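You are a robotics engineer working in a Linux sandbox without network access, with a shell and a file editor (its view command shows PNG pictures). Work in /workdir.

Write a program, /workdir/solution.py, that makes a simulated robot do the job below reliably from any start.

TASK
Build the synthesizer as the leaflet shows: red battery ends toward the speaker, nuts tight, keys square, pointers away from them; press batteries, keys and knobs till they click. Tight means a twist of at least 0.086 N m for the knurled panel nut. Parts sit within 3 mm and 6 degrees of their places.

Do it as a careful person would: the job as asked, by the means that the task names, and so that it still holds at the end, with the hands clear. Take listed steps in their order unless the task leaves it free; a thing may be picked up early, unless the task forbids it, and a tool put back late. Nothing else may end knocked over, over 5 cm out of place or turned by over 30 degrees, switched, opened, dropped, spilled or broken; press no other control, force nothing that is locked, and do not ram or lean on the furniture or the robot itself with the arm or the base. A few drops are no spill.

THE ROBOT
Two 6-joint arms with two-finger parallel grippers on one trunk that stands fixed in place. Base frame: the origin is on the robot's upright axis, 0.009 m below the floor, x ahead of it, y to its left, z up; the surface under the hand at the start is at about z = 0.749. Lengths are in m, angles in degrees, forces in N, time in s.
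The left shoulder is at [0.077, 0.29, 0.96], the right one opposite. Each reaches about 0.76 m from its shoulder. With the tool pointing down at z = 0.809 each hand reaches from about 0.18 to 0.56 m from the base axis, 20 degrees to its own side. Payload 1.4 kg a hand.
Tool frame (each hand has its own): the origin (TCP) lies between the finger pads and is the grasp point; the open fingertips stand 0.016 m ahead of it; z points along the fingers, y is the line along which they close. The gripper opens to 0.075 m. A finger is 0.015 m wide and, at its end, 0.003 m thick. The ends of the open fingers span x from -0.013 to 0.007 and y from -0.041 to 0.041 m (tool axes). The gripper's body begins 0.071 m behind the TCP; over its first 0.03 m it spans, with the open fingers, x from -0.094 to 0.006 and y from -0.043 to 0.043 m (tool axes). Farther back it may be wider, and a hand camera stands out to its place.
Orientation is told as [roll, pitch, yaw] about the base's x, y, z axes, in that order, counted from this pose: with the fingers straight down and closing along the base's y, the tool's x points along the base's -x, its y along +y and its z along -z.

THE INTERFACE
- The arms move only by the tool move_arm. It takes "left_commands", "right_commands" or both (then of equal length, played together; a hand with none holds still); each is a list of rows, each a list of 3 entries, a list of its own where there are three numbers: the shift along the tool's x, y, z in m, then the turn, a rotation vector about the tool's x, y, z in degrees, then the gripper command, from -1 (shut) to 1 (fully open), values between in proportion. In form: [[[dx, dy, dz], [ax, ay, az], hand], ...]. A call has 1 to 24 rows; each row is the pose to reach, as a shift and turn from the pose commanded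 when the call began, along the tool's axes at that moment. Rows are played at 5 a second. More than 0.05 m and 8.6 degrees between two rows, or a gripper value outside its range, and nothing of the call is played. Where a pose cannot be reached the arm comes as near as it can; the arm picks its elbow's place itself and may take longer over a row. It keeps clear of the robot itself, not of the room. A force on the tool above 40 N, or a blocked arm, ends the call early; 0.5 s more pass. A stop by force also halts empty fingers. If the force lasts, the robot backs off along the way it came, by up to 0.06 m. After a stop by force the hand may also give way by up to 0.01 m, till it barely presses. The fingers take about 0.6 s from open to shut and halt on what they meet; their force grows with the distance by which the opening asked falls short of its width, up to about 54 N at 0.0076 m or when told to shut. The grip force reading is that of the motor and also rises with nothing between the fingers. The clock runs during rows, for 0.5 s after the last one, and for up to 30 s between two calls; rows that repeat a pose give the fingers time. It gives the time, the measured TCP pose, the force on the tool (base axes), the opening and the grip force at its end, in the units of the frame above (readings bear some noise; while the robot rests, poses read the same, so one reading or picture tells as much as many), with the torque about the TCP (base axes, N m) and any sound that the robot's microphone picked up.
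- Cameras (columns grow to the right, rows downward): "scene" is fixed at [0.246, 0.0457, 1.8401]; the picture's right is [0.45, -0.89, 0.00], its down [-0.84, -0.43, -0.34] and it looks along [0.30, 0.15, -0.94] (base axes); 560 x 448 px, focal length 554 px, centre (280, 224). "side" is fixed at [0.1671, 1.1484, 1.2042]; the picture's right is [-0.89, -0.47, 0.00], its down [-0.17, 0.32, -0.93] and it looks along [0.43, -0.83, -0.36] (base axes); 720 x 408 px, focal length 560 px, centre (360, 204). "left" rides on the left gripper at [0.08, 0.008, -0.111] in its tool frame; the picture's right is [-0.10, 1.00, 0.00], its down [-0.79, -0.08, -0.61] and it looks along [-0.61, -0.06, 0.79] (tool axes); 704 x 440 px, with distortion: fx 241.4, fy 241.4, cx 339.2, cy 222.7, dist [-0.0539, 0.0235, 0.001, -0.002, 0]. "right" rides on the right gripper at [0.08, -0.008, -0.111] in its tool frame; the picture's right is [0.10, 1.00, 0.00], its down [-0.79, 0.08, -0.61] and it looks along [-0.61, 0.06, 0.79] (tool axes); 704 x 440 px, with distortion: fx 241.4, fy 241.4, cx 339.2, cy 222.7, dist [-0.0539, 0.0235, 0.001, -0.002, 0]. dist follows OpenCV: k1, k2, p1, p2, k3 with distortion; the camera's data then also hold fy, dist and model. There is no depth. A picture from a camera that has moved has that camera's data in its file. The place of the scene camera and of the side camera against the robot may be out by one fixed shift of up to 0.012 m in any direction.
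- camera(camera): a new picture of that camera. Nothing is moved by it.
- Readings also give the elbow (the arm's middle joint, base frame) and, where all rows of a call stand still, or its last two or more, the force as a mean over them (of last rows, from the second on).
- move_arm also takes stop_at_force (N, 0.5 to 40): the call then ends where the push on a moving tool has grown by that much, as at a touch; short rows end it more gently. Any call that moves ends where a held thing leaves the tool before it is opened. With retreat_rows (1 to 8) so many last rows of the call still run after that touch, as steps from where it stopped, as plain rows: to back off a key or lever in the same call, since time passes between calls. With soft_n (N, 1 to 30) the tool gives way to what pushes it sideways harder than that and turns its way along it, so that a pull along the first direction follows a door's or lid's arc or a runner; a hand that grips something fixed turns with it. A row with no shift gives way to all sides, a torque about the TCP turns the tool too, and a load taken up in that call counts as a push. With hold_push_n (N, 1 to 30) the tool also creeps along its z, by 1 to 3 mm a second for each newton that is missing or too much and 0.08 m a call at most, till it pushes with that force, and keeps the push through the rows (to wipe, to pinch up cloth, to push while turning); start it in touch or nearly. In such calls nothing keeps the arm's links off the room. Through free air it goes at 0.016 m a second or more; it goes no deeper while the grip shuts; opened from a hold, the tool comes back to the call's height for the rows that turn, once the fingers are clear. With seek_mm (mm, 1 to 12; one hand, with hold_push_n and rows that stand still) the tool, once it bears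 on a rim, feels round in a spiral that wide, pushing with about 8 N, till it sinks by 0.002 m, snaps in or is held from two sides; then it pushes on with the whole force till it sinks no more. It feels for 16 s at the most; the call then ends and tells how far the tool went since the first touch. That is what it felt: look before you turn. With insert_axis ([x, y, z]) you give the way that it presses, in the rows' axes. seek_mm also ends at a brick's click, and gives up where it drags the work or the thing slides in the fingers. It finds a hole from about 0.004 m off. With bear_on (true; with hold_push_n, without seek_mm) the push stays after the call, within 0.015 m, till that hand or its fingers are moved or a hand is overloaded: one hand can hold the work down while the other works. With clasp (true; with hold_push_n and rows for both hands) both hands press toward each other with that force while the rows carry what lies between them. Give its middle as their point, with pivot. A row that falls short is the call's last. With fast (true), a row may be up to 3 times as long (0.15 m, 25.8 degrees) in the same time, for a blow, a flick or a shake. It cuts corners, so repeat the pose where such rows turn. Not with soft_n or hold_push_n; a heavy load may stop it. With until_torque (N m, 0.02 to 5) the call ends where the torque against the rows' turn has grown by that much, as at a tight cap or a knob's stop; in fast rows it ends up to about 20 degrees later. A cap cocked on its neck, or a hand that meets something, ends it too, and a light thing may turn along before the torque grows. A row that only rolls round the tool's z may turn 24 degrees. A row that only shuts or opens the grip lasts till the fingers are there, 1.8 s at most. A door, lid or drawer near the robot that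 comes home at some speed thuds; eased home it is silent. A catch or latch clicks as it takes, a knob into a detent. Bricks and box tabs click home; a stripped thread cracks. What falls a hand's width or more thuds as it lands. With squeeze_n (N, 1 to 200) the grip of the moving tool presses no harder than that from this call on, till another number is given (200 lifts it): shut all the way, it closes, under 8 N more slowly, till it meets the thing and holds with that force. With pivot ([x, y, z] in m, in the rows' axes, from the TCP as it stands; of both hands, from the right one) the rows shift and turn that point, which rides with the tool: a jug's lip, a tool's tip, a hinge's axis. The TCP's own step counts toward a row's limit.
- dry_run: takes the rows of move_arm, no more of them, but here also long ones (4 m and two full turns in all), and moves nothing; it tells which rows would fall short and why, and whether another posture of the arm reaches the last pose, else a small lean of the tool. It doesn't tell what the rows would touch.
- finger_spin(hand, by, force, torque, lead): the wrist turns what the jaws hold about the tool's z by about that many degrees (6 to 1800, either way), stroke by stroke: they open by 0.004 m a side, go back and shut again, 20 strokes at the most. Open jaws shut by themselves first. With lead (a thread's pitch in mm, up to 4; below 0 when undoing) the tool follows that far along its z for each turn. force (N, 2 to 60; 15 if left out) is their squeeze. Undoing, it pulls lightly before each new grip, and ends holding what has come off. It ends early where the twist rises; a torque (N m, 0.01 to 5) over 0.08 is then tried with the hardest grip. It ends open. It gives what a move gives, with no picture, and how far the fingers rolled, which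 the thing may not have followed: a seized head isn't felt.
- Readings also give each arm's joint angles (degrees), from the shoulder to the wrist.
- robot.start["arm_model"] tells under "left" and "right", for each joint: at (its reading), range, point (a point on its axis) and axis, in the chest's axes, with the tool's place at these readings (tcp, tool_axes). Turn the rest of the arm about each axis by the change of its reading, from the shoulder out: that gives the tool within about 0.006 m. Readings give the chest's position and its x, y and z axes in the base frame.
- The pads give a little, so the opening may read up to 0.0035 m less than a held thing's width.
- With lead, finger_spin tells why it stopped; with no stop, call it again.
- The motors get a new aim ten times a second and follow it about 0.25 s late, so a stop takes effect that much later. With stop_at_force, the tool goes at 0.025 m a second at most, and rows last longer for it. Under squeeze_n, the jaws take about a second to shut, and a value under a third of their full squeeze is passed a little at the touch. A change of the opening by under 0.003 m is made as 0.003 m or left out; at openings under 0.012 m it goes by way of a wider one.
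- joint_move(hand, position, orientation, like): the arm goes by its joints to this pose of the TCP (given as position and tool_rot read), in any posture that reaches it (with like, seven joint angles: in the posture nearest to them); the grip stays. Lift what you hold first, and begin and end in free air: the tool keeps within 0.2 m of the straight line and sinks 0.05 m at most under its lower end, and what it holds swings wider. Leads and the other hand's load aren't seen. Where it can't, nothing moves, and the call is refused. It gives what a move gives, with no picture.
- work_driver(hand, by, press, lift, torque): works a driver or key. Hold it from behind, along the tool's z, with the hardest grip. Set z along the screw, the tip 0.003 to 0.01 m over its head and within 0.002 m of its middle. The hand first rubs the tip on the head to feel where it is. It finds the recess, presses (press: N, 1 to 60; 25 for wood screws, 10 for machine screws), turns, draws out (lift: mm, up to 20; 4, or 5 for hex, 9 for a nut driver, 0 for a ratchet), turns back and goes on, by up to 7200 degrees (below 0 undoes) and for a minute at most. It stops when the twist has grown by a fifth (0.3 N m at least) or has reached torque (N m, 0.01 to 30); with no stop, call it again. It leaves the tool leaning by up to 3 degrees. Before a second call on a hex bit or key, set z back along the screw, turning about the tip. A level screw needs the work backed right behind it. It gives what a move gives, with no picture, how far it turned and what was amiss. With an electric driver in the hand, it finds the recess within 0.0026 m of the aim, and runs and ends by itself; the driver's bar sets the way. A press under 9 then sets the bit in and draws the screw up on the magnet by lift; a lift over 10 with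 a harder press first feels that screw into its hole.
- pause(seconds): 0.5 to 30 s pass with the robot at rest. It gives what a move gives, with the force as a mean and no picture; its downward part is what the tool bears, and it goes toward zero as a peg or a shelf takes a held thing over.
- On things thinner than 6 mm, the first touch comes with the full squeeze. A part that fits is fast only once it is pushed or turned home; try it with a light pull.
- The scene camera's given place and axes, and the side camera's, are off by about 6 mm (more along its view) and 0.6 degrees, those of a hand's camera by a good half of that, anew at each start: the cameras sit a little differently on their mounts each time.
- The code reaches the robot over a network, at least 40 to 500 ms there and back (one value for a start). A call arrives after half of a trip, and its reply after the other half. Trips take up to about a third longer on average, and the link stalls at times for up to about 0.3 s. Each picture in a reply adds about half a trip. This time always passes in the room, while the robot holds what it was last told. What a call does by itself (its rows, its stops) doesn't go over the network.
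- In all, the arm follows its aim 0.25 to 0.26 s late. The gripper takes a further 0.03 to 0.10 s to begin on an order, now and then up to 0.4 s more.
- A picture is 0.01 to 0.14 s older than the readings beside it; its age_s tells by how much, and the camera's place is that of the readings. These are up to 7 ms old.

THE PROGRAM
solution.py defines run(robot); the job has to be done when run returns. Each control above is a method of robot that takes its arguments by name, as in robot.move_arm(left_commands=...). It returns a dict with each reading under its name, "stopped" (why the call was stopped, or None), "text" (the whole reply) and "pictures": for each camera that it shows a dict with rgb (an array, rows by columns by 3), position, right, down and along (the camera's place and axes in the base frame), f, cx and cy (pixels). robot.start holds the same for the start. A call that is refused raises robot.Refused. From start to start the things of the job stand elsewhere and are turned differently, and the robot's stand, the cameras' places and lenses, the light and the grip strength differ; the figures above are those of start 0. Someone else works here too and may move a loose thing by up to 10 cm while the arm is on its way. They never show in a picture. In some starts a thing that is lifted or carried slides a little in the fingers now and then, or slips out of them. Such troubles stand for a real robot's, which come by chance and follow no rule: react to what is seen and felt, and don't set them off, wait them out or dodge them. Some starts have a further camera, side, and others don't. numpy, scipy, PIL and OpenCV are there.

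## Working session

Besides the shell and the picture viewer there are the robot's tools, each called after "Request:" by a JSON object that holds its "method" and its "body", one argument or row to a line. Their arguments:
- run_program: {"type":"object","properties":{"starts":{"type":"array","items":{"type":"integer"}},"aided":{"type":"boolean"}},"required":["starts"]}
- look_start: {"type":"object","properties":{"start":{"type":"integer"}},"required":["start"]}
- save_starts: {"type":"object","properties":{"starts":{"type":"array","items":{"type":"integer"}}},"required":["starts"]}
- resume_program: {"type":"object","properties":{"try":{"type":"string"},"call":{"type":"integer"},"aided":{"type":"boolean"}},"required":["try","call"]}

Start 0 reads:
time: 0.0
left_position: [0.3021, 0.1386, 0.9726]
left_tool_rot: [-0.4, 0.1, -0.3]
left_wrist_force: [0.0, -0.2, -1.0]
left_ft_torque: [0.01, -0.02, 0.01]
left_opening: 0.0751
left_grasp_force: 0.1
left_joint angles: [29.2, 12.2, 0.0, 92.7, 74.9, 89.6, 28.9]
left_elbow: [0.1259, 0.2631, 1.2179]
right_position: [0.2652, -0.0664, 0.9725]
right_tool_rot: [0.0, -0.3, 0.2]
right_wrist_force: [0.1, -0.3, -0.4]
right_ft_torque: [-0.01, 0.0, 0.01]
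right_opening: 0.0751
right_grasp_force: 0.0
right_joint angles: [43.3, 15.1, 0.0, 89.2, 75.6, 90.2, 43.1]
right_elbow: [0.1251, -0.2391, 1.215]
chest position: [-0.0001, 0.0003, 0.9599]
chest axes: [[1.0, 0.0, 0.0], [0.0, 1.0, 0.0], [0.0, 0.0, 1.0]]
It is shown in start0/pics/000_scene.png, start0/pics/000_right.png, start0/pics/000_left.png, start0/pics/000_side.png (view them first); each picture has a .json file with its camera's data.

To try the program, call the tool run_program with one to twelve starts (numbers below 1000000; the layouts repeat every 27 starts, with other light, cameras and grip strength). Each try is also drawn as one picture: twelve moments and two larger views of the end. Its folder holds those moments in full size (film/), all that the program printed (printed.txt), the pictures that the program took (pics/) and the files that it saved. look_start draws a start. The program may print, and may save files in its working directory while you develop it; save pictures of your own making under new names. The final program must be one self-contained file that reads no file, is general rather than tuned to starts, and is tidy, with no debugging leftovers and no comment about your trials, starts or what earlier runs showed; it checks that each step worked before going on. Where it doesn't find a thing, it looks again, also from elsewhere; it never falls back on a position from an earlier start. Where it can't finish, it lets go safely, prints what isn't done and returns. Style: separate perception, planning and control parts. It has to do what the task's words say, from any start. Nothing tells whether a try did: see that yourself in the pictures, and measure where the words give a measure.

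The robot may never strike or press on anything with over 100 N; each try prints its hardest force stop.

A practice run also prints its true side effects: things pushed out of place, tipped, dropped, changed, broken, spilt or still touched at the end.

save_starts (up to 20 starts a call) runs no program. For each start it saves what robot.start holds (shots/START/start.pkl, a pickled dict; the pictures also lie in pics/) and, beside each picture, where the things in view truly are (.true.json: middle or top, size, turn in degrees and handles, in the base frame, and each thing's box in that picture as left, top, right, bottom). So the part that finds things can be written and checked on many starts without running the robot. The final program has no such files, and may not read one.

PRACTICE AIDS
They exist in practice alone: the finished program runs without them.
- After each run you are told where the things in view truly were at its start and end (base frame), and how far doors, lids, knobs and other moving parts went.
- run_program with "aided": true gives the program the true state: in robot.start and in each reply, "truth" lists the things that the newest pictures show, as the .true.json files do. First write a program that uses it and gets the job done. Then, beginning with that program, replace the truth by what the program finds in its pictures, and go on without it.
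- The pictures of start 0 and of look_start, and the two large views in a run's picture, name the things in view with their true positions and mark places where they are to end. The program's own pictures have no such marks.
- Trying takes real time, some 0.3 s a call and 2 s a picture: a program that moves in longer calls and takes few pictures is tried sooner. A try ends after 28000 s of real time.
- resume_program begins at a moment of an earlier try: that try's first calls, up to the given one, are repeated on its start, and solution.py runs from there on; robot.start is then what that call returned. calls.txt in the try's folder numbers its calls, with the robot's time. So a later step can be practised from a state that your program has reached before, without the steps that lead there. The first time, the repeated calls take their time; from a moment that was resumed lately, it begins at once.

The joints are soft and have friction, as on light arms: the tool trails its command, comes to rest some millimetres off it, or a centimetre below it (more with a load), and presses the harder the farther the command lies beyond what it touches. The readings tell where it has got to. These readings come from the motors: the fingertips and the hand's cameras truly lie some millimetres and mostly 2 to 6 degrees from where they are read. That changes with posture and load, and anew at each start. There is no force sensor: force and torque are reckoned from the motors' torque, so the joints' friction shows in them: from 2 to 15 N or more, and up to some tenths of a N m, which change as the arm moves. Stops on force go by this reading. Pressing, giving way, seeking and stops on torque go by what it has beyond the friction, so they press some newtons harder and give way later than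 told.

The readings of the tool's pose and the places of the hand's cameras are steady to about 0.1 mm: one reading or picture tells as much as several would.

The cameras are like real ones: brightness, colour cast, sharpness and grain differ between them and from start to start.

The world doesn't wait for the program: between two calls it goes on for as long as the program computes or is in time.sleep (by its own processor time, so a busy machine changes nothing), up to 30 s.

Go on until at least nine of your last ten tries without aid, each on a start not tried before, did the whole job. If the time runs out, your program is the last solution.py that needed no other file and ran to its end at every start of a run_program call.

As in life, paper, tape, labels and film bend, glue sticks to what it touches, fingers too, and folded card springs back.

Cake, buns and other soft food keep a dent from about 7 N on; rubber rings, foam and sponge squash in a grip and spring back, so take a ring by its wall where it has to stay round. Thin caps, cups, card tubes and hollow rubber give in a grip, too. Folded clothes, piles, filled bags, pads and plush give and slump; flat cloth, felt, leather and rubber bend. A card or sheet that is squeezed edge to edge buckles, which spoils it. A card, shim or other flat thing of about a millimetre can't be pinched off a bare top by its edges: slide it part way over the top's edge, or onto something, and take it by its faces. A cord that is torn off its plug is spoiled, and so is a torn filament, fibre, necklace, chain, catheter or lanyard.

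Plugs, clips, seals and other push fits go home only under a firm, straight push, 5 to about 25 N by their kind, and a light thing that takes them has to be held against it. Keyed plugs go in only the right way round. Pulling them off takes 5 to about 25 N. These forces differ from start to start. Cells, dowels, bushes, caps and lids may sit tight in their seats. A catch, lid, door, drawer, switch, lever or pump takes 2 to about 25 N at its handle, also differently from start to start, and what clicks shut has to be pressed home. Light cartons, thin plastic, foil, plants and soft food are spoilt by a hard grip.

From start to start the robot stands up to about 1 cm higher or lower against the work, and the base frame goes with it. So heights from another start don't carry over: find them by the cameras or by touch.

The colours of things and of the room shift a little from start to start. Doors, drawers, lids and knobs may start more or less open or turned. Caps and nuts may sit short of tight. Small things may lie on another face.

```bash
cd /workdir; ls -laR . | head -50; for f in start0/pics/*.json; do echo $f; cat $f; echo; done; nproc; free -g
```

```text
.:
total 16
drwxr-xr-x  4 agent agent 4096 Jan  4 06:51 .
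drwxr-xr-x 22 root  root  4096 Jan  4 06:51 ..
drwxr-xr-x  2 agent agent 4096 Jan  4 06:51 pics
drwxr-xr-x  3 agent agent 4096 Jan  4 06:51 start0

./pics:
total 8
drwxr-xr-x 2 agent agent 4096 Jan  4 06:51 .
drwxr-xr-x 4 agent agent 4096 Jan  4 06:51 ..

./start0:
total 12
drwxr-xr-x 3 agent agent 4096 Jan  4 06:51 .
drwxr-xr-x 4 agent agent 4096 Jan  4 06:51 ..
drwxr-xr-x 2 agent agent 4096 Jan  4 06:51 pics

./start0/pics:
total 1876
drwxr-xr-x 2 agent agent   4096 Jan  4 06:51 .
drwxr-xr-x 3 agent agent   4096 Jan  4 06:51 ..
-rw-r--r-- 1 agent agent    277 Jan  1  1970 000_left.json
-rw-r--r-- 1 agent agent 493260 Jan  1  1970 000_left.png
-rw-r--r-- 1 agent agent    272 Jan  1  1970 000_right.json
-rw-r--r-- 1 agent agent 396833 Jan  1  1970 000_right.png
-rw-r--r-- 1 agent agent    194 Jan  1  1970 000_scene.json
-rw-r--r-- 1 agent agent 431962 Jan  1  1970 000_scene.png
-rw-r--r-- 1 agent agent    197 Jan  1  1970 000_side.json
-rw-r--r-- 1 agent agent 565421 Jan  1  1970 000_side.png
start0/pics/000_left.json
{"position": [0.2235, 0.1476, 1.0839], "right": [0.1011, 0.9949, -0.0068], "down": [0.7876, -0.0759, 0.6115], "along": [0.6079, -0.0671, -0.7911], "f": 241.4, "cx": 339.2, "cy": 222.7, "fy": 241.4, "dist": [-0.0539, 0.0235, 0.001, -0.002, 0], "model": "radial", "age_s": 0.031}
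start0/pics/000_right.json
{"position": [0.184, -0.074, 1.085], "right": [-0.1026, 0.9947, 0.0007], "down": [0.784, 0.0804, 0.6155], "along": [0.6122, 0.0637, -0.7882], "f": 241.4, "cx": 339.2, "cy": 222.7, "fy": 241.4, "dist": [-0.0539, 0.0235, 0.001, -0.002, 0], "model": "radial", "age_s": 0.037}
start0/pics/000_scene.json
{"position": [0.246, 0.0457, 1.8401], "right": [0.4539, -0.891, 0.0], "down": [-0.8382, -0.427, -0.3391], "along": [0.3022, 0.1539, -0.9407], "f": 554.4, "cx": 280.0, "cy": 224.0, "age_s": 0.11}
start0/pics/000_side.json
{"position": [0.1671, 1.1484, 1.2042], "right": [-0.8851, -0.4655, 0.0], "down": [-0.1658, 0.3152, -0.9345], "along": [0.435, -0.827, -0.3561], "f": 560.5, "cx": 360.0, "cy": 204.0, "age_s": 0.069}
2
               total        used        free      shared  buff/cache   available
Mem:               3           0           3           0           0           3
Swap:              0           0           0
```

View /workdir/start0/pics/000_scene.png

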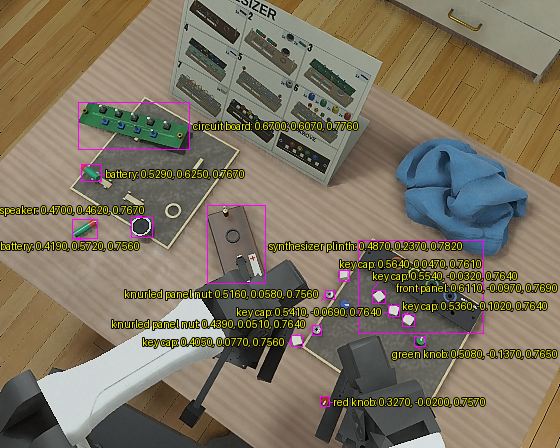

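View /workdir/start0/pics/000_right.png

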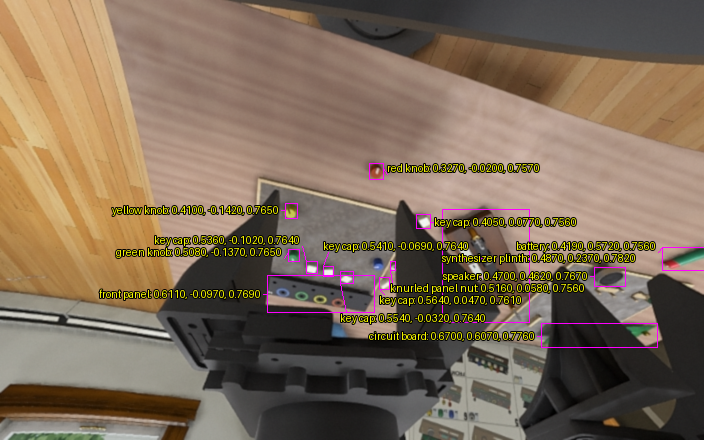

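View /workdir/start0/pics/000_left.png

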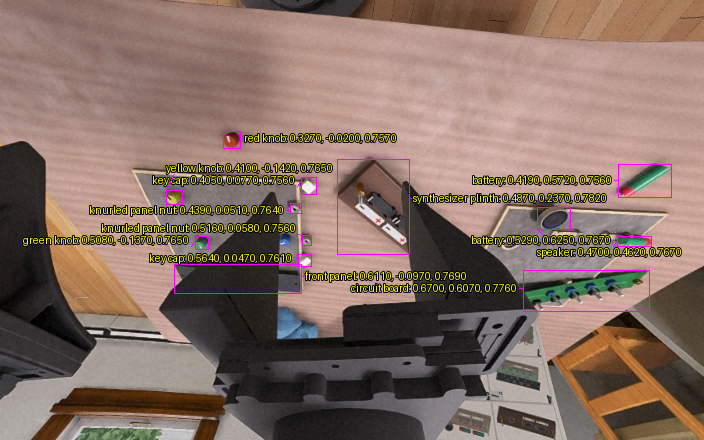

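View /workdir/start0/pics/000_side.png

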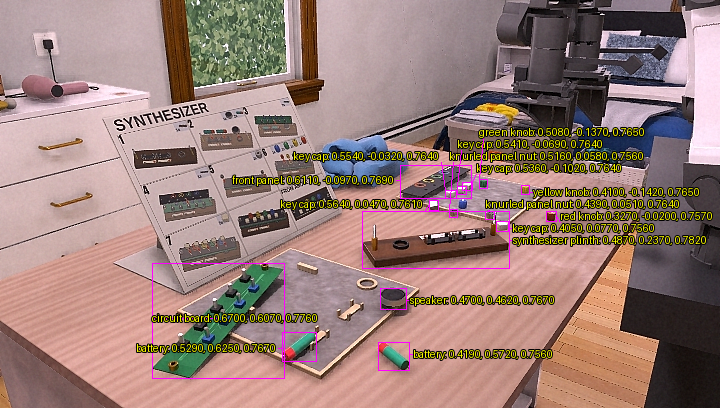

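Request:
{"method": "save_starts", "body": {
  "starts": [0,1,2,3,4,5,6,7,8,9,10,11,12,13,14,15,16,17,18,19]
}}

```text
shots/0: start.pkl, pics/000_scene.true.json, pics/000_right.true.json, pics/000_left.true.json, pics/000_side.true.json
shots/1: start.pkl, pics/000_scene.true.json, pics/000_right.true.json, pics/000_left.true.json, pics/000_side.true.json
shots/2: start.pkl, pics/000_scene.true.json, pics/000_right.true.json, pics/000_left.true.json, pics/000_side.true.json
shots/3: start.pkl, pics/000_scene.true.json, pics/000_right.true.json, pics/000_left.true.json, pics/000_side.true.json
shots/4: start.pkl, pics/000_scene.true.json, pics/000_right.true.json, pics/000_left.true.json, pics/000_side.true.json
shots/5: start.pkl, pics/000_scene.true.json, pics/000_right.true.json, pics/000_left.true.json, pics/000_side.true.json
shots/6: start.pkl, pics/000_scene.true.json, pics/000_right.true.json, pics/000_left.true.json, pics/000_side.true.json
shots/7: start.pkl, pics/000_scene.true.json, pics/000_right.true.json, pics/000_left.true.json, pics/000_side.true.json
shots/8: start.pkl, pics/000_scene.true.json, pics/000_right.true.json, pics/000_left.true.json, pics/000_side.true.json
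shots/9: start.pkl, pics/000_scene.true.json, pics/000_right.true.json, pics/000_left.true.json, pics/000_side.true.json
shots/10: start.pkl, pics/000_scene.true.json, pics/000_right.true.json, pics/000_left.true.json, pics/000_side.true.json
shots/11: start.pkl, pics/000_scene.true.json, pics/000_right.true.json, pics/000_left.true.json, pics/000_side.true.json
shots/12: start.pkl, pics/000_scene.true.json, pics/000_right.true.json, pics/000_left.true.json, pics/000_side.true.json
shots/13: start.pkl, pics/000_scene.true.json, pics/000_right.true.json, pics/000_left.true.json, pics/000_side.true.json
shots/14: start.pkl, pics/000_scene.true.json, pics/000_right.true.json, pics/000_left.true.json, pics/000_side.true.json
shots/15: start.pkl, pics/000_scene.true.json, pics/000_right.true.json, pics/000_left.true.json, pics/000_side.true.json
shots/16: start.pkl, pics/000_scene.true.json, pics/000_right.true.json, pics/000_left.true.json, pics/000_side.true.json
shots/17: start.pkl, pics/000_scene.true.json, pics/000_right.true.json, pics/000_left.true.json, pics/000_side.true.json
shots/18: start.pkl, pics/000_scene.true.json, pics/000_right.true.json, pics/000_left.true.json, pics/000_side.true.json
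shots/19: start.pkl, pics/000_scene.true.json, pics/000_right.true.json, pics/000_left.true.json, pics/000_side.true.json
```

```bash
cd /workdir; ls; python3 -c "import numpy, scipy, cv2, PIL, sys; print(sys.version, numpy.__version__, scipy.__version__, cv2.__version__, PIL.__version__)"; pip list 2>/dev/null; which gcc g++ cc
```

```text
pics
shots
start0
3.13.15 (main, Aug  5 2026, 12:25:43) [GCC 15.3.0] 2.3.5 1.16.1 4.12.0 12.3.0which: no gcc in (/usr/local/sbin:/usr/local/bin:/usr/sbin:/usr/bin:/sbin:/bin)
which: no g++ in (/usr/local/sbin:/usr/local/bin:/usr/sbin:/usr/bin:/sbin:/bin)
which: no cc in (/usr/local/sbin:/usr/local/bin:/usr/sbin:/usr/bin:/sbin:/bin)
```

Request:
{"method": "save_starts", "body": {
  "starts": [20,21,22,23,24,25,26]
}}

```text
shots/20: start.pkl, pics/000_scene.true.json, pics/000_right.true.json, pics/000_left.true.json, pics/000_side.true.json
shots/21: start.pkl, pics/000_scene.true.json, pics/000_right.true.json, pics/000_left.true.json, pics/000_side.true.json
shots/22: start.pkl, pics/000_scene.true.json, pics/000_right.true.json, pics/000_left.true.json, pics/000_side.true.json
shots/23: start.pkl, pics/000_scene.true.json, pics/000_right.true.json, pics/000_left.true.json, pics/000_side.true.json
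shots/24: start.pkl, pics/000_scene.true.json, pics/000_right.true.json, pics/000_left.true.json, pics/000_side.true.json
shots/25: start.pkl, pics/000_scene.true.json, pics/000_right.true.json, pics/000_left.true.json, pics/000_side.true.json
shots/26: start.pkl, pics/000_scene.true.json, pics/000_right.true.json, pics/000_left.true.json, pics/000_side.true.json
```

```bash
cd /workdir; ls -R shots/0; for f in shots/0/pics/*.true.json; do echo $f; cat $f; echo; done | head -c 14000; python3 -c "
import pickle
s=pickle.load(open('shots/0/start.pkl','rb'))
for k,v in s.items():
    if k!='pictures': print(k, v)
for k,v in s['pictures'].items():
    print(k, {a:(b if a!='rgb' else b.shape) for a,b in v.items()})
"
```

```text
shots/0:
pics
start.pkl

shots/0/pics:
000_left.json
000_left.png
000_left.true.json
000_right.json
000_right.png
000_right.true.json
000_scene.json
000_scene.png
000_scene.true.json
000_side.json
000_side.png
000_side.true.json
shots/0/pics/000_left.true.json
{"time_s": 0.0, "things": [{"name": "synthesizer plinth", "centre": [0.487, 0.237, 0.782], "size": [0.26, 0.08, 0.066], "yaw": 44.0, "tilt": 0, "foot_top_z": [0.749, 0.815], "box": [337, 159, 409, 254]}, {"name": "speaker", "centre": [0.47, 0.462, 0.767], "size": [0.04, 0.04, 0.02], "yaw": -3.0, "tilt": 0, "foot_top_z": [0.757, 0.777], "box": [537, 207, 570, 229]}, {"name": "circuit board", "centre": [0.67, 0.607, 0.776], "size": [0.252, 0.058, 0.024], "yaw": 97.0, "tilt": 7, "foot_top_z": [0.749, 0.804], "box": [523, 270, 649, 311]}, {"name": "front panel", "centre": [0.611, -0.097, 0.769], "size": [0.252, 0.058, 0.003], "yaw": -98.0, "tilt": 0, "foot_top_z": [0.767, 0.77], "box": [174, 264, 301, 293]}, {"name": "battery", "centre": [0.419, 0.572, 0.756], "size": [0.05, 0.014, 0.014], "yaw":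 -27.0, "tilt": 9, "foot_top_z": [0.748, 0.764], "box": [618, 164, 671, 197]}, {"name": "battery", "centre": [0.529, 0.625, 0.767], "size": [0.05, 0.014, 0.014], "yaw": 77.0, "tilt": 8, "foot_top_z": [0.757, 0.777], "box": [617, 236, 651, 246]}, {"name": "knurled panel nut", "centre": [0.439, 0.051, 0.764], "size": [0.017, 0.017, 0.013], "yaw": -71.0, "tilt": 0, "foot_top_z": [0.757, 0.77], "box": [290, 203, 301, 213]}, {"name": "knurled panel nut", "centre": [0.516, 0.058, 0.756], "size": [0.017, 0.017, 0.013], "yaw": 105.0, "tilt": 0, "foot_top_z": [0.749, 0.762], "box": [302, 235, 311, 245]}, {"name": "key cap", "centre": [0.541, -0.069, 0.764], "size": [0.018, 0.018, 0.013], "yaw": 7.0, "tilt": 0, "foot_top_z": [0.757, 0.77]}, {"name": "key cap", "centre": [0.536, -0.102, 0.764], "size": [0.018, 0.018, 0.013], "yaw": -100.0, "tilt": 0, "foot_top_z": [0.757, 0.77]}, {"name": "key cap", "centre": [0.405, 0.077, 0.756], "size": [0.018, 0.018, 0.013], "yaw": -139.0, "tilt": 0, "foot_top_z": [0.749, 0.762], "box": [301, 177, 316, 194]}, {"name": "key cap", "centre": [0.554, -0.032, 0.764], "size": [0.018, 0.018, 0.013], "yaw": 61.0, "tilt": 0, "foot_top_z": [0.757, 0.77]}, {"name": "key cap", "centre": [0.564, 0.047, 0.761], "size": [0.018, 0.018, 0.013], "yaw": -159.0, "tilt": 30, "foot_top_z": [0.749, 0.773], "box": [298, 254, 311, 266]}, {"name": "red knob", "centre": [0.327, -0.02, 0.757], "size": [0.018, 0.018, 0.016], "yaw": 86.0, "tilt": 0, "foot_top_z": [0.749, 0.765], "box": [223, 131, 240, 148]}, {"name": "yellow knob", "centre": [0.41, -0.142, 0.765], "size": [0.018, 0.018, 0.016], "yaw": 109.0, "tilt": 0, "foot_top_z": [0.757, 0.773], "box": [166, 190, 182, 204]}, {"name": "green knob", "centre": [0.508, -0.137, 0.765], "size": [0.018, 0.018, 0.016], "yaw": -87.0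, "tilt": 0, "foot_top_z": [0.757, 0.773], "box": [195, 236, 208, 249]}]}
shots/0/pics/000_right.true.json
{"time_s": 0.0, "things": [{"name": "synthesizer plinth", "centre": [0.487, 0.237, 0.782], "size": [0.26, 0.08, 0.066], "yaw": 44.0, "tilt": 0, "foot_top_z": [0.749, 0.815], "box": [442, 209, 529, 322]}, {"name": "speaker", "centre": [0.47, 0.462, 0.767], "size": [0.04, 0.04, 0.02], "yaw": -3.0, "tilt": 0, "foot_top_z": [0.757, 0.777], "box": [594, 267, 625, 286]}, {"name": "circuit board", "centre": [0.67, 0.607, 0.776], "size": [0.252, 0.058, 0.024], "yaw": 97.0, "tilt": 7, "foot_top_z": [0.749, 0.804], "box": [541, 323, 657, 347]}, {"name": "front panel", "centre": [0.611, -0.097, 0.769], "size": [0.252, 0.058, 0.003], "yaw": -98.0, "tilt": 0, "foot_top_z": [0.767, 0.77], "box": [267, 275, 374, 312]}, {"name": "battery", "centre": [0.419, 0.572, 0.756], "size": [0.05, 0.014, 0.014], "yaw": -27.0, "tilt": 9, "foot_top_z": [0.748, 0.764], "box": [662, 247, 708, 270]}, {"name": "battery", "centre": [0.529, 0.625, 0.767], "size": [0.05, 0.014, 0.014], "yaw": 77.0, "tilt": 8, "foot_top_z": [0.757, 0.777]}, {"name": "knurled panel nut", "centre": [0.439, 0.051, 0.764], "size": [0.017, 0.017, 0.013], "yaw": -71.0, "tilt": 0, "foot_top_z": [0.757, 0.77]}, {"name": "knurled panel nut", "centre": [0.516, 0.058, 0.756], "size": [0.017, 0.017, 0.013], "yaw": 105.0, "tilt": 0, "foot_top_z": [0.749, 0.762], "box": [390, 261, 395, 270]}, {"name": "key cap", "centre": [0.541, -0.069, 0.764], "size": [0.018, 0.018, 0.013], "yaw": 7.0, "tilt": 0, "foot_top_z": [0.757, 0.77], "box": [323, 266, 333, 276]}, {"name": "key cap", "centre": [0.536, -0.102, 0.764], "size": [0.018, 0.018, 0.013], "yaw": -100.0, "tilt": 0, "foot_top_z": [0.757, 0.77], "box": [306, 261, 317, 273]}, {"name":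 "key cap", "centre": [0.405, 0.077, 0.756], "size": [0.018, 0.018, 0.013], "yaw": -139.0, "tilt": 0, "foot_top_z": [0.749, 0.762], "box": [416, 214, 430, 228]}, {"name": "key cap", "centre": [0.554, -0.032, 0.764], "size": [0.018, 0.018, 0.013], "yaw": 61.0, "tilt": 0, "foot_top_z": [0.757, 0.77], "box": [340, 271, 353, 283]}, {"name": "key cap", "centre": [0.564, 0.047, 0.761], "size": [0.018, 0.018, 0.013], "yaw": -159.0, "tilt": 30, "foot_top_z": [0.749, 0.773], "box": [379, 277, 389, 289]}, {"name": "red knob", "centre": [0.327, -0.02, 0.757], "size": [0.018, 0.018, 0.016], "yaw": 86.0, "tilt": 0, "foot_top_z": [0.749, 0.765], "box": [369, 163, 383, 179]}, {"name": "yellow knob", "centre": [0.41, -0.142, 0.765], "size": [0.018, 0.018, 0.016], "yaw": 109.0, "tilt": 0, "foot_top_z": [0.757, 0.773], "box": [285, 203, 297, 218]}, {"name": "green knob", "centre": [0.508, -0.137, 0.765], "size": [0.018, 0.018, 0.016], "yaw": -87.0, "tilt": 0, "foot_top_z": [0.757, 0.773], "box": [288, 249, 299, 261]}]}
shots/0/pics/000_scene.true.json
{"time_s": 0.0, "things": [{"name": "synthesizer plinth", "centre": [0.487, 0.237, 0.782], "size": [0.26, 0.08, 0.066], "yaw": 44.0, "tilt": 0, "foot_top_z": [0.749, 0.815], "box": [207, 205, 265, 283]}, {"name": "speaker", "centre": [0.47, 0.462, 0.767], "size": [0.04, 0.04, 0.02], "yaw": -3.0, "tilt": 0, "foot_top_z": [0.757, 0.777], "box": [131, 217, 152, 237]}, {"name": "circuit board", "centre": [0.67, 0.607, 0.776], "size": [0.252, 0.058, 0.024], "yaw": 97.0, "tilt": 7, "foot_top_z": [0.749, 0.804], "box": [78, 102, 189, 149]}, {"name": "front panel", "centre": [0.611, -0.097, 0.769], "size": [0.252, 0.058, 0.003], "yaw": -98.0, "tilt": 0, "foot_top_z": [0.767, 0.77], "box": [358, 240, 483, 333]}, {"name": "battery", "centre": [0.419,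 0.572, 0.756], "size": [0.05, 0.014, 0.014], "yaw": -27.0, "tilt": 9, "foot_top_z": [0.748, 0.764], "box": [72, 219, 97, 238]}, {"name": "battery", "centre": [0.529, 0.625, 0.767], "size": [0.05, 0.014, 0.014], "yaw": 77.0, "tilt": 8, "foot_top_z": [0.757, 0.777], "box": [81, 164, 101, 181]}, {"name": "knurled panel nut", "centre": [0.439, 0.051, 0.764], "size": [0.017, 0.017, 0.013], "yaw": -71.0, "tilt": 0, "foot_top_z": [0.757, 0.77], "box": [312, 325, 321, 335]}, {"name": "knurled panel nut", "centre": [0.516, 0.058, 0.756], "size": [0.017, 0.017, 0.013], "yaw": 105.0, "tilt": 0, "foot_top_z": [0.749, 0.762], "box": [325, 290, 334, 299]}, {"name": "key cap", "centre": [0.541, -0.069, 0.764], "size": [0.018, 0.018, 0.013], "yaw": 7.0, "tilt": 0, "foot_top_z": [0.757, 0.77], "box": [388, 305, 399, 316]}, {"name": "key cap", "centre": [0.536, -0.102, 0.764], "size": [0.018, 0.018, 0.013], "yaw": -100.0, "tilt": 0, "foot_top_z": [0.757, 0.77], "box": [402, 314, 414, 326]}, {"name": "key cap", "centre": [0.405, 0.077, 0.756], "size": [0.018, 0.018, 0.013], "yaw": -139.0, "tilt": 0, "foot_top_z": [0.749, 0.762], "box": [291, 335, 302, 346]}, {"name": "key cap", "centre": [0.554, -0.032, 0.764], "size": [0.018, 0.018, 0.013], "yaw": 61.0, "tilt": 0, "foot_top_z": [0.757, 0.77], "box": [372, 290, 385, 303]}, {"name": "key cap", "centre": [0.564, 0.047, 0.761], "size": [0.018, 0.018, 0.013], "yaw": -159.0, "tilt": 30, "foot_top_z": [0.749, 0.773], "box": [339, 270, 349, 281]}, {"name": "red knob", "centre": [0.327, -0.02, 0.757], "size": [0.018, 0.018, 0.016], "yaw": 86.0, "tilt": 0, "foot_top_z": [0.749, 0.765], "box": [320, 396, 329, 406]}, {"name": "yellow knob", "centre": [0.41, -0.142, 0.765], "size": [0.018, 0.018, 0.016], "yaw": 109.0, "tilt": 0, "foot_top_z": [0.757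, 0.773]}, {"name": "green knob", "centre": [0.508, -0.137, 0.765], "size": [0.018, 0.018, 0.016], "yaw": -87.0, "tilt": 0, "foot_top_z": [0.757, 0.773], "box": [414, 336, 425, 346]}]}
shots/0/pics/000_side.true.json
{"time_s": 0.0, "things": [{"name": "synthesizer plinth", "centre": [0.487, 0.237, 0.782], "size": [0.26, 0.08, 0.066], "yaw": 44.0, "tilt": 0, "foot_top_z": [0.749, 0.815], "box": [362, 211, 509, 268]}, {"name": "speaker", "centre": [0.47, 0.462, 0.767], "size": [0.04, 0.04, 0.02], "yaw": -3.0, "tilt": 0, "foot_top_z": [0.757, 0.777], "box": [380, 288, 406, 309]}, {"name": "circuit board", "centre": [0.67, 0.607, 0.776], "size": [0.252, 0.058, 0.024], "yaw": 97.0, "tilt": 7, "foot_top_z": [0.749, 0.804], "box": [152, 263, 284, 378]}, {"name": "front panel", "centre": [0.611, -0.097, 0.769], "size": [0.252, 0.058, 0.003], "yaw": -98.0, "tilt": 0, "foot_top_z": [0.767, 0.77], "box": [400, 165, 471, 198]}, {"name": "battery", "centre": [0.419, 0.572, 0.756], "size": [0.05, 0.014, 0.014], "yaw": -27.0, "tilt": 9, "foot_top_z": [0.748, 0.764], "box": [378, 342, 409, 370]}, {"name": "battery", "centre": [0.529, 0.625, 0.767], "size": [0.05, 0.014, 0.014], "yaw": 77.0, "tilt": 8, "foot_top_z": [0.757, 0.777], "box": [282, 332, 316, 361]}, {"name": "knurled panel nut", "centre": [0.439, 0.051, 0.764], "size": [0.017, 0.017, 0.013], "yaw": -71.0, "tilt": 0, "foot_top_z": [0.757, 0.77], "box": [485, 211, 494, 219]}, {"name": "knurled panel nut", "centre": [0.516, 0.058, 0.756], "size": [0.017, 0.017, 0.013], "yaw": 105.0, "tilt": 0, "foot_top_z": [0.749, 0.762], "box": [449, 209, 457, 217]}, {"name": "key cap", "centre": [0.541, -0.069, 0.764], "size": [0.018, 0.018, 0.013], "yaw": 7.0, "tilt": 0, "foot_top_z": [0.757, 0.77], "box": [457, 186, 466, 194]}, {"name": "key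 cap", "centre": [0.536, -0.102, 0.764], "size": [0.018, 0.018, 0.013], "yaw": -100.0, "tilt": 0, "foot_top_z": [0.757, 0.77], "box": [462, 182, 472, 190]}, {"name": "key cap", "centre": [0.405, 0.077, 0.756], "size": [0.018, 0.018, 0.013], "yaw": -139.0, "tilt": 0, "foot_top_z": [0.749, 0.762], "box": [496, 221, 508, 231]}, {"name": "key cap", "centre": [0.554, -0.032, 0.764], "size": [0.018, 0.018, 0.013], "yaw": 61.0, "tilt": 0, "foot_top_z": [0.757, 0.77], "box": [445, 190, 456, 198]}, {"name": "key cap", "centre": [0.564, 0.047, 0.761], "size": [0.018, 0.018, 0.013], "yaw": -159.0, "tilt": 30, "foot_top_z": [0.749, 0.773], "box": [429, 200, 438, 210]}, {"name": "red knob", "centre": [0.327, -0.02, 0.757], "size": [0.018, 0.018, 0.016], "yaw": 86.0, "tilt": 0, "foot_top_z": [0.749, 0.765], "box": [546, 211, 556, 221]}, {"name": "yellow knob", "centre": [0.41, -0.142, 0.765], "size": [0.018, 0.018, 0.016], "yaw": 109.0, "tilt": 0, "foot_top_z": [0.757, 0.773], "box": [521, 185, 529, 194]}, {"name": "green knob", "centre": [0.508, -0.137, 0.765], "size": [0.018, 0.018, 0.016], "yaw": -87.0, "tilt": 0, "foot_top_z": [0.757, 0.773], "box": [479, 179, 487, 188]}]}
stopped None
text time: 0.0
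left_position: [0.3021, 0.1386, 0.9726]
left_tool_rot: [-0.4, 0.1, -0.3]
left_wrist_force: [0.0, -0.2, -1.0]
left_ft_torque: [0.01, -0.02, 0.01]
left_opening: 0.0751
left_grasp_force: 0.1
left_joint angles: [29.2, 12.2, 0.0, 92.7, 74.9, 89.6, 28.9]
left_elbow: [0.1259, 0.2631, 1.2179]
right_position: [0.2652, -0.0664, 0.9725]
right_tool_rot: [0.0, -0.3, 0.2]
right_wrist_force: [0.1, -0.3, -0.4]
right_ft_torque: [-0.01, 0.0, 0.01]
right_opening: 0.0751
right_grasp_force: 0.0
right_joint angles: [43.3, 15.1, 0.0, 89.2, 75.6, 90.2, 43.1]
right_elbow: [0.1251, -0.2391, 1.215]
chest position: [-0.0001, 0.0003, 0.9599]
chest axes: [[1.0, 0.0, 0.0], [0.0, 1.0, 0.0], [0.0, 0.0, 1.0]]
time 0.0
left_position [0.3021, 0.1386, 0.9726]
left_tool_rot [-0.4, 0.1, -0.3]
left_wrist_force [0.0, -0.2, -1.0]
left_ft_torque [0.01, -0.02, 0.01]
left_opening 0.0751
left_grasp_force 0.1
left_joint angles [29.2, 12.2, 0.0, 92.7, 74.9, 89.6, 28.9]
left_elbow [0.1259, 0.2631, 1.2179]
right_position [0.2652, -0.0664, 0.9725]
right_tool_rot [0.0, -0.3, 0.2]
right_wrist_force [0.1, -0.3, -0.4]
right_ft_torque [-0.01, 0.0, 0.01]
right_opening 0.0751
right_grasp_force 0.0
right_joint angles [43.3, 15.1, 0.0, 89.2, 75.6, 90.2, 43.1]
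right_elbow [0.1251, -0.2391, 1.215]
chest position [-0.0001, 0.0003, 0.9599]
chest axes [[1.0, 0.0, 0.0], [0.0, 1.0, 0.0], [0.0, 0.0, 1.0]]
arm_model {'left': {'at': [29.25, 12.22, 0.0, 92.71, 74.91, 89.58, 28.94], 'range': [[-148.0, 173.0], [-88.0, 118.0], [0.0, 0.0], [2.0, 175.0], [-88.0, 88.0], [2.0, 178.0], [-118.0, 118.0]], 'point': [[0.06, 0.3, -0.0409], [0.0774, 0.2902, 0.0], [0.0774, 0.2902, 0.0], [0.1262, 0.2629, 0.258], [0.3462, 0.1397, 0.2529], [0.3809, 0.1203, 0.179], [0.3464, 0.1393, 0.1436]], 'axis': [[0.0, 0.0, -1.0], [0.4886, 0.8725, 0.0], [0.0, 0.0, 0.0], [0.4886, 0.8725, 0.0], [0.4886, 0.8725, 0.0], [0.8725, -0.4886, 0.0028], [0.0011, 0.0077, 1.0]], 'slides': [False, False, False, False, False, False, False], 'tcp': [0.3022, 0.1386, 0.0126], 'tool_axes': [[-1.0, 0.0054, 0.0011], [0.0054, 1.0, -0.0077], [-0.0011, -0.0077, -1.0]]}, 'right': {'at': [43.26, 15.07, 0.0, 89.16, 75.57, 90.16, 43.06], 'range': [[-148.0, 173.0], [-88.0, 118.0], [0.0, 0.0], [2.0, 175.0], [-88.0, 88.0], [2.0, 178.0], [-118.0, 118.0]], 'point': [[0.06, -0.3, -0.0409], [0.0745, -0.2863, 0.0], [0.0745, -0.2863, 0.0], [0.1245, -0.2392, 0.2549], [0.3082, -0.0664, 0.2529], [0.3372, -0.0391, 0.179], [0.3086, -0.0662, 0.1436]], 'axis': [[0.0, 0.0, 1.0], [-0.6853, 0.7282, 0.0], [0.0, 0.0, 0.0], [-0.6853, 0.7282, 0.0], [-0.6853, 0.7282, 0.0], [-0.7282, -0.6853, -0.0036], [0.0045, 0.0004, -1.0]], 'slides': [False, False, False, False, False, False, False], 'tcp': [0.2652, -0.0663, 0.0124], 'tool_axes': [[-1.0, -0.0035, -0.0046], [-0.0035, 1.0, 0.0004], [0.0045, 0.0004, -1.0]]}}
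scene {'position': array([0.246 , 0.0457, 1.8401]), 'right': array([ 0.4539, -0.891 ,  0.    ]), 'down': array([-0.8382, -0.427 , -0.3391]), 'along': array([ 0.3022,  0.1539, -0.9407]), 'f': 554.4, 'cx': 280.0, 'cy': 224.0, 'age_s': 0.11, 'rgb': (448, 560, 3)}
right {'position': array([ 0.184, -0.074,  1.085]), 'right': array([-1.026e-01,  9.947e-01,  7.000e-04]), 'down': array([0.784 , 0.0804, 0.6155]), 'along': array([ 0.6122,  0.0637, -0.7882]), 'f': 241.4, 'cx': 339.2, 'cy': 222.7, 'fy': 241.4, 'dist': array([-0.0539,  0.0235,  0.001 , -0.002 ,  0.    ]), 'model': 'radial', 'age_s': 0.037, 'rgb': (440, 704, 3)}
left {'position': array([0.2235, 0.1476, 1.0839]), 'right': array([ 0.1011,  0.9949, -0.0068]), 'down': array([ 0.7876, -0.0759,  0.6115]), 'along': array([ 0.6079, -0.0671, -0.7911]), 'f': 241.4, 'cx': 339.2, 'cy': 222.7, 'fy': 241.4, 'dist': array([-0.0539,  0.0235,  0.001 , -0.002 ,  0.    ]), 'model': 'radial', 'age_s': 0.031, 'rgb': (440, 704, 3)}
side {'position': array([0.1671, 1.1484, 1.2042]), 'right': array([-0.8851, -0.4655,  0.    ]), 'down': array([-0.1658,  0.3152, -0.9345]), 'along': array([ 0.435 , -0.827 , -0.3561]), 'f': 560.5, 'cx': 360.0, 'cy': 204.0, 'age_s': 0.069, 'rgb': (408, 720, 3)}
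```

```bash
cd /workdir; mkdir -p v tools; cat > tools/crop.py <<'E'
import sys
from PIL import Image
f=sys.argv[1]; x0,y0,x1,y1=map(int,sys.argv[2:6]); s=float(sys.argv[6]); out=sys.argv[7] if len(sys.argv)>7 else 'v/c.png'
im=Image.open(f).crop((x0,y0,x1,y1)); im=im.resize((int(im.width*s),int(im.height*s)),Image.BICUBIC); im.save(out)
E
python3 tools/crop.py shots/0/pics/000_side.png 90 80 370 300 4 v/a.png;  python3 tools/crop.py shots/0/pics/000_side.png 140 150 580 390 3 v/b.png
python3 - <<'E'
from PIL import Image
import os
W=Image.new('RGB',(560*3,448*3))
for i in range(9):
    W.paste(Image.open(f'shots/{i}/pics/000_scene.png'),((i%3)*560,(i//3)*448))
W.save('v/m.png')
E
```

```text
(no output)
```

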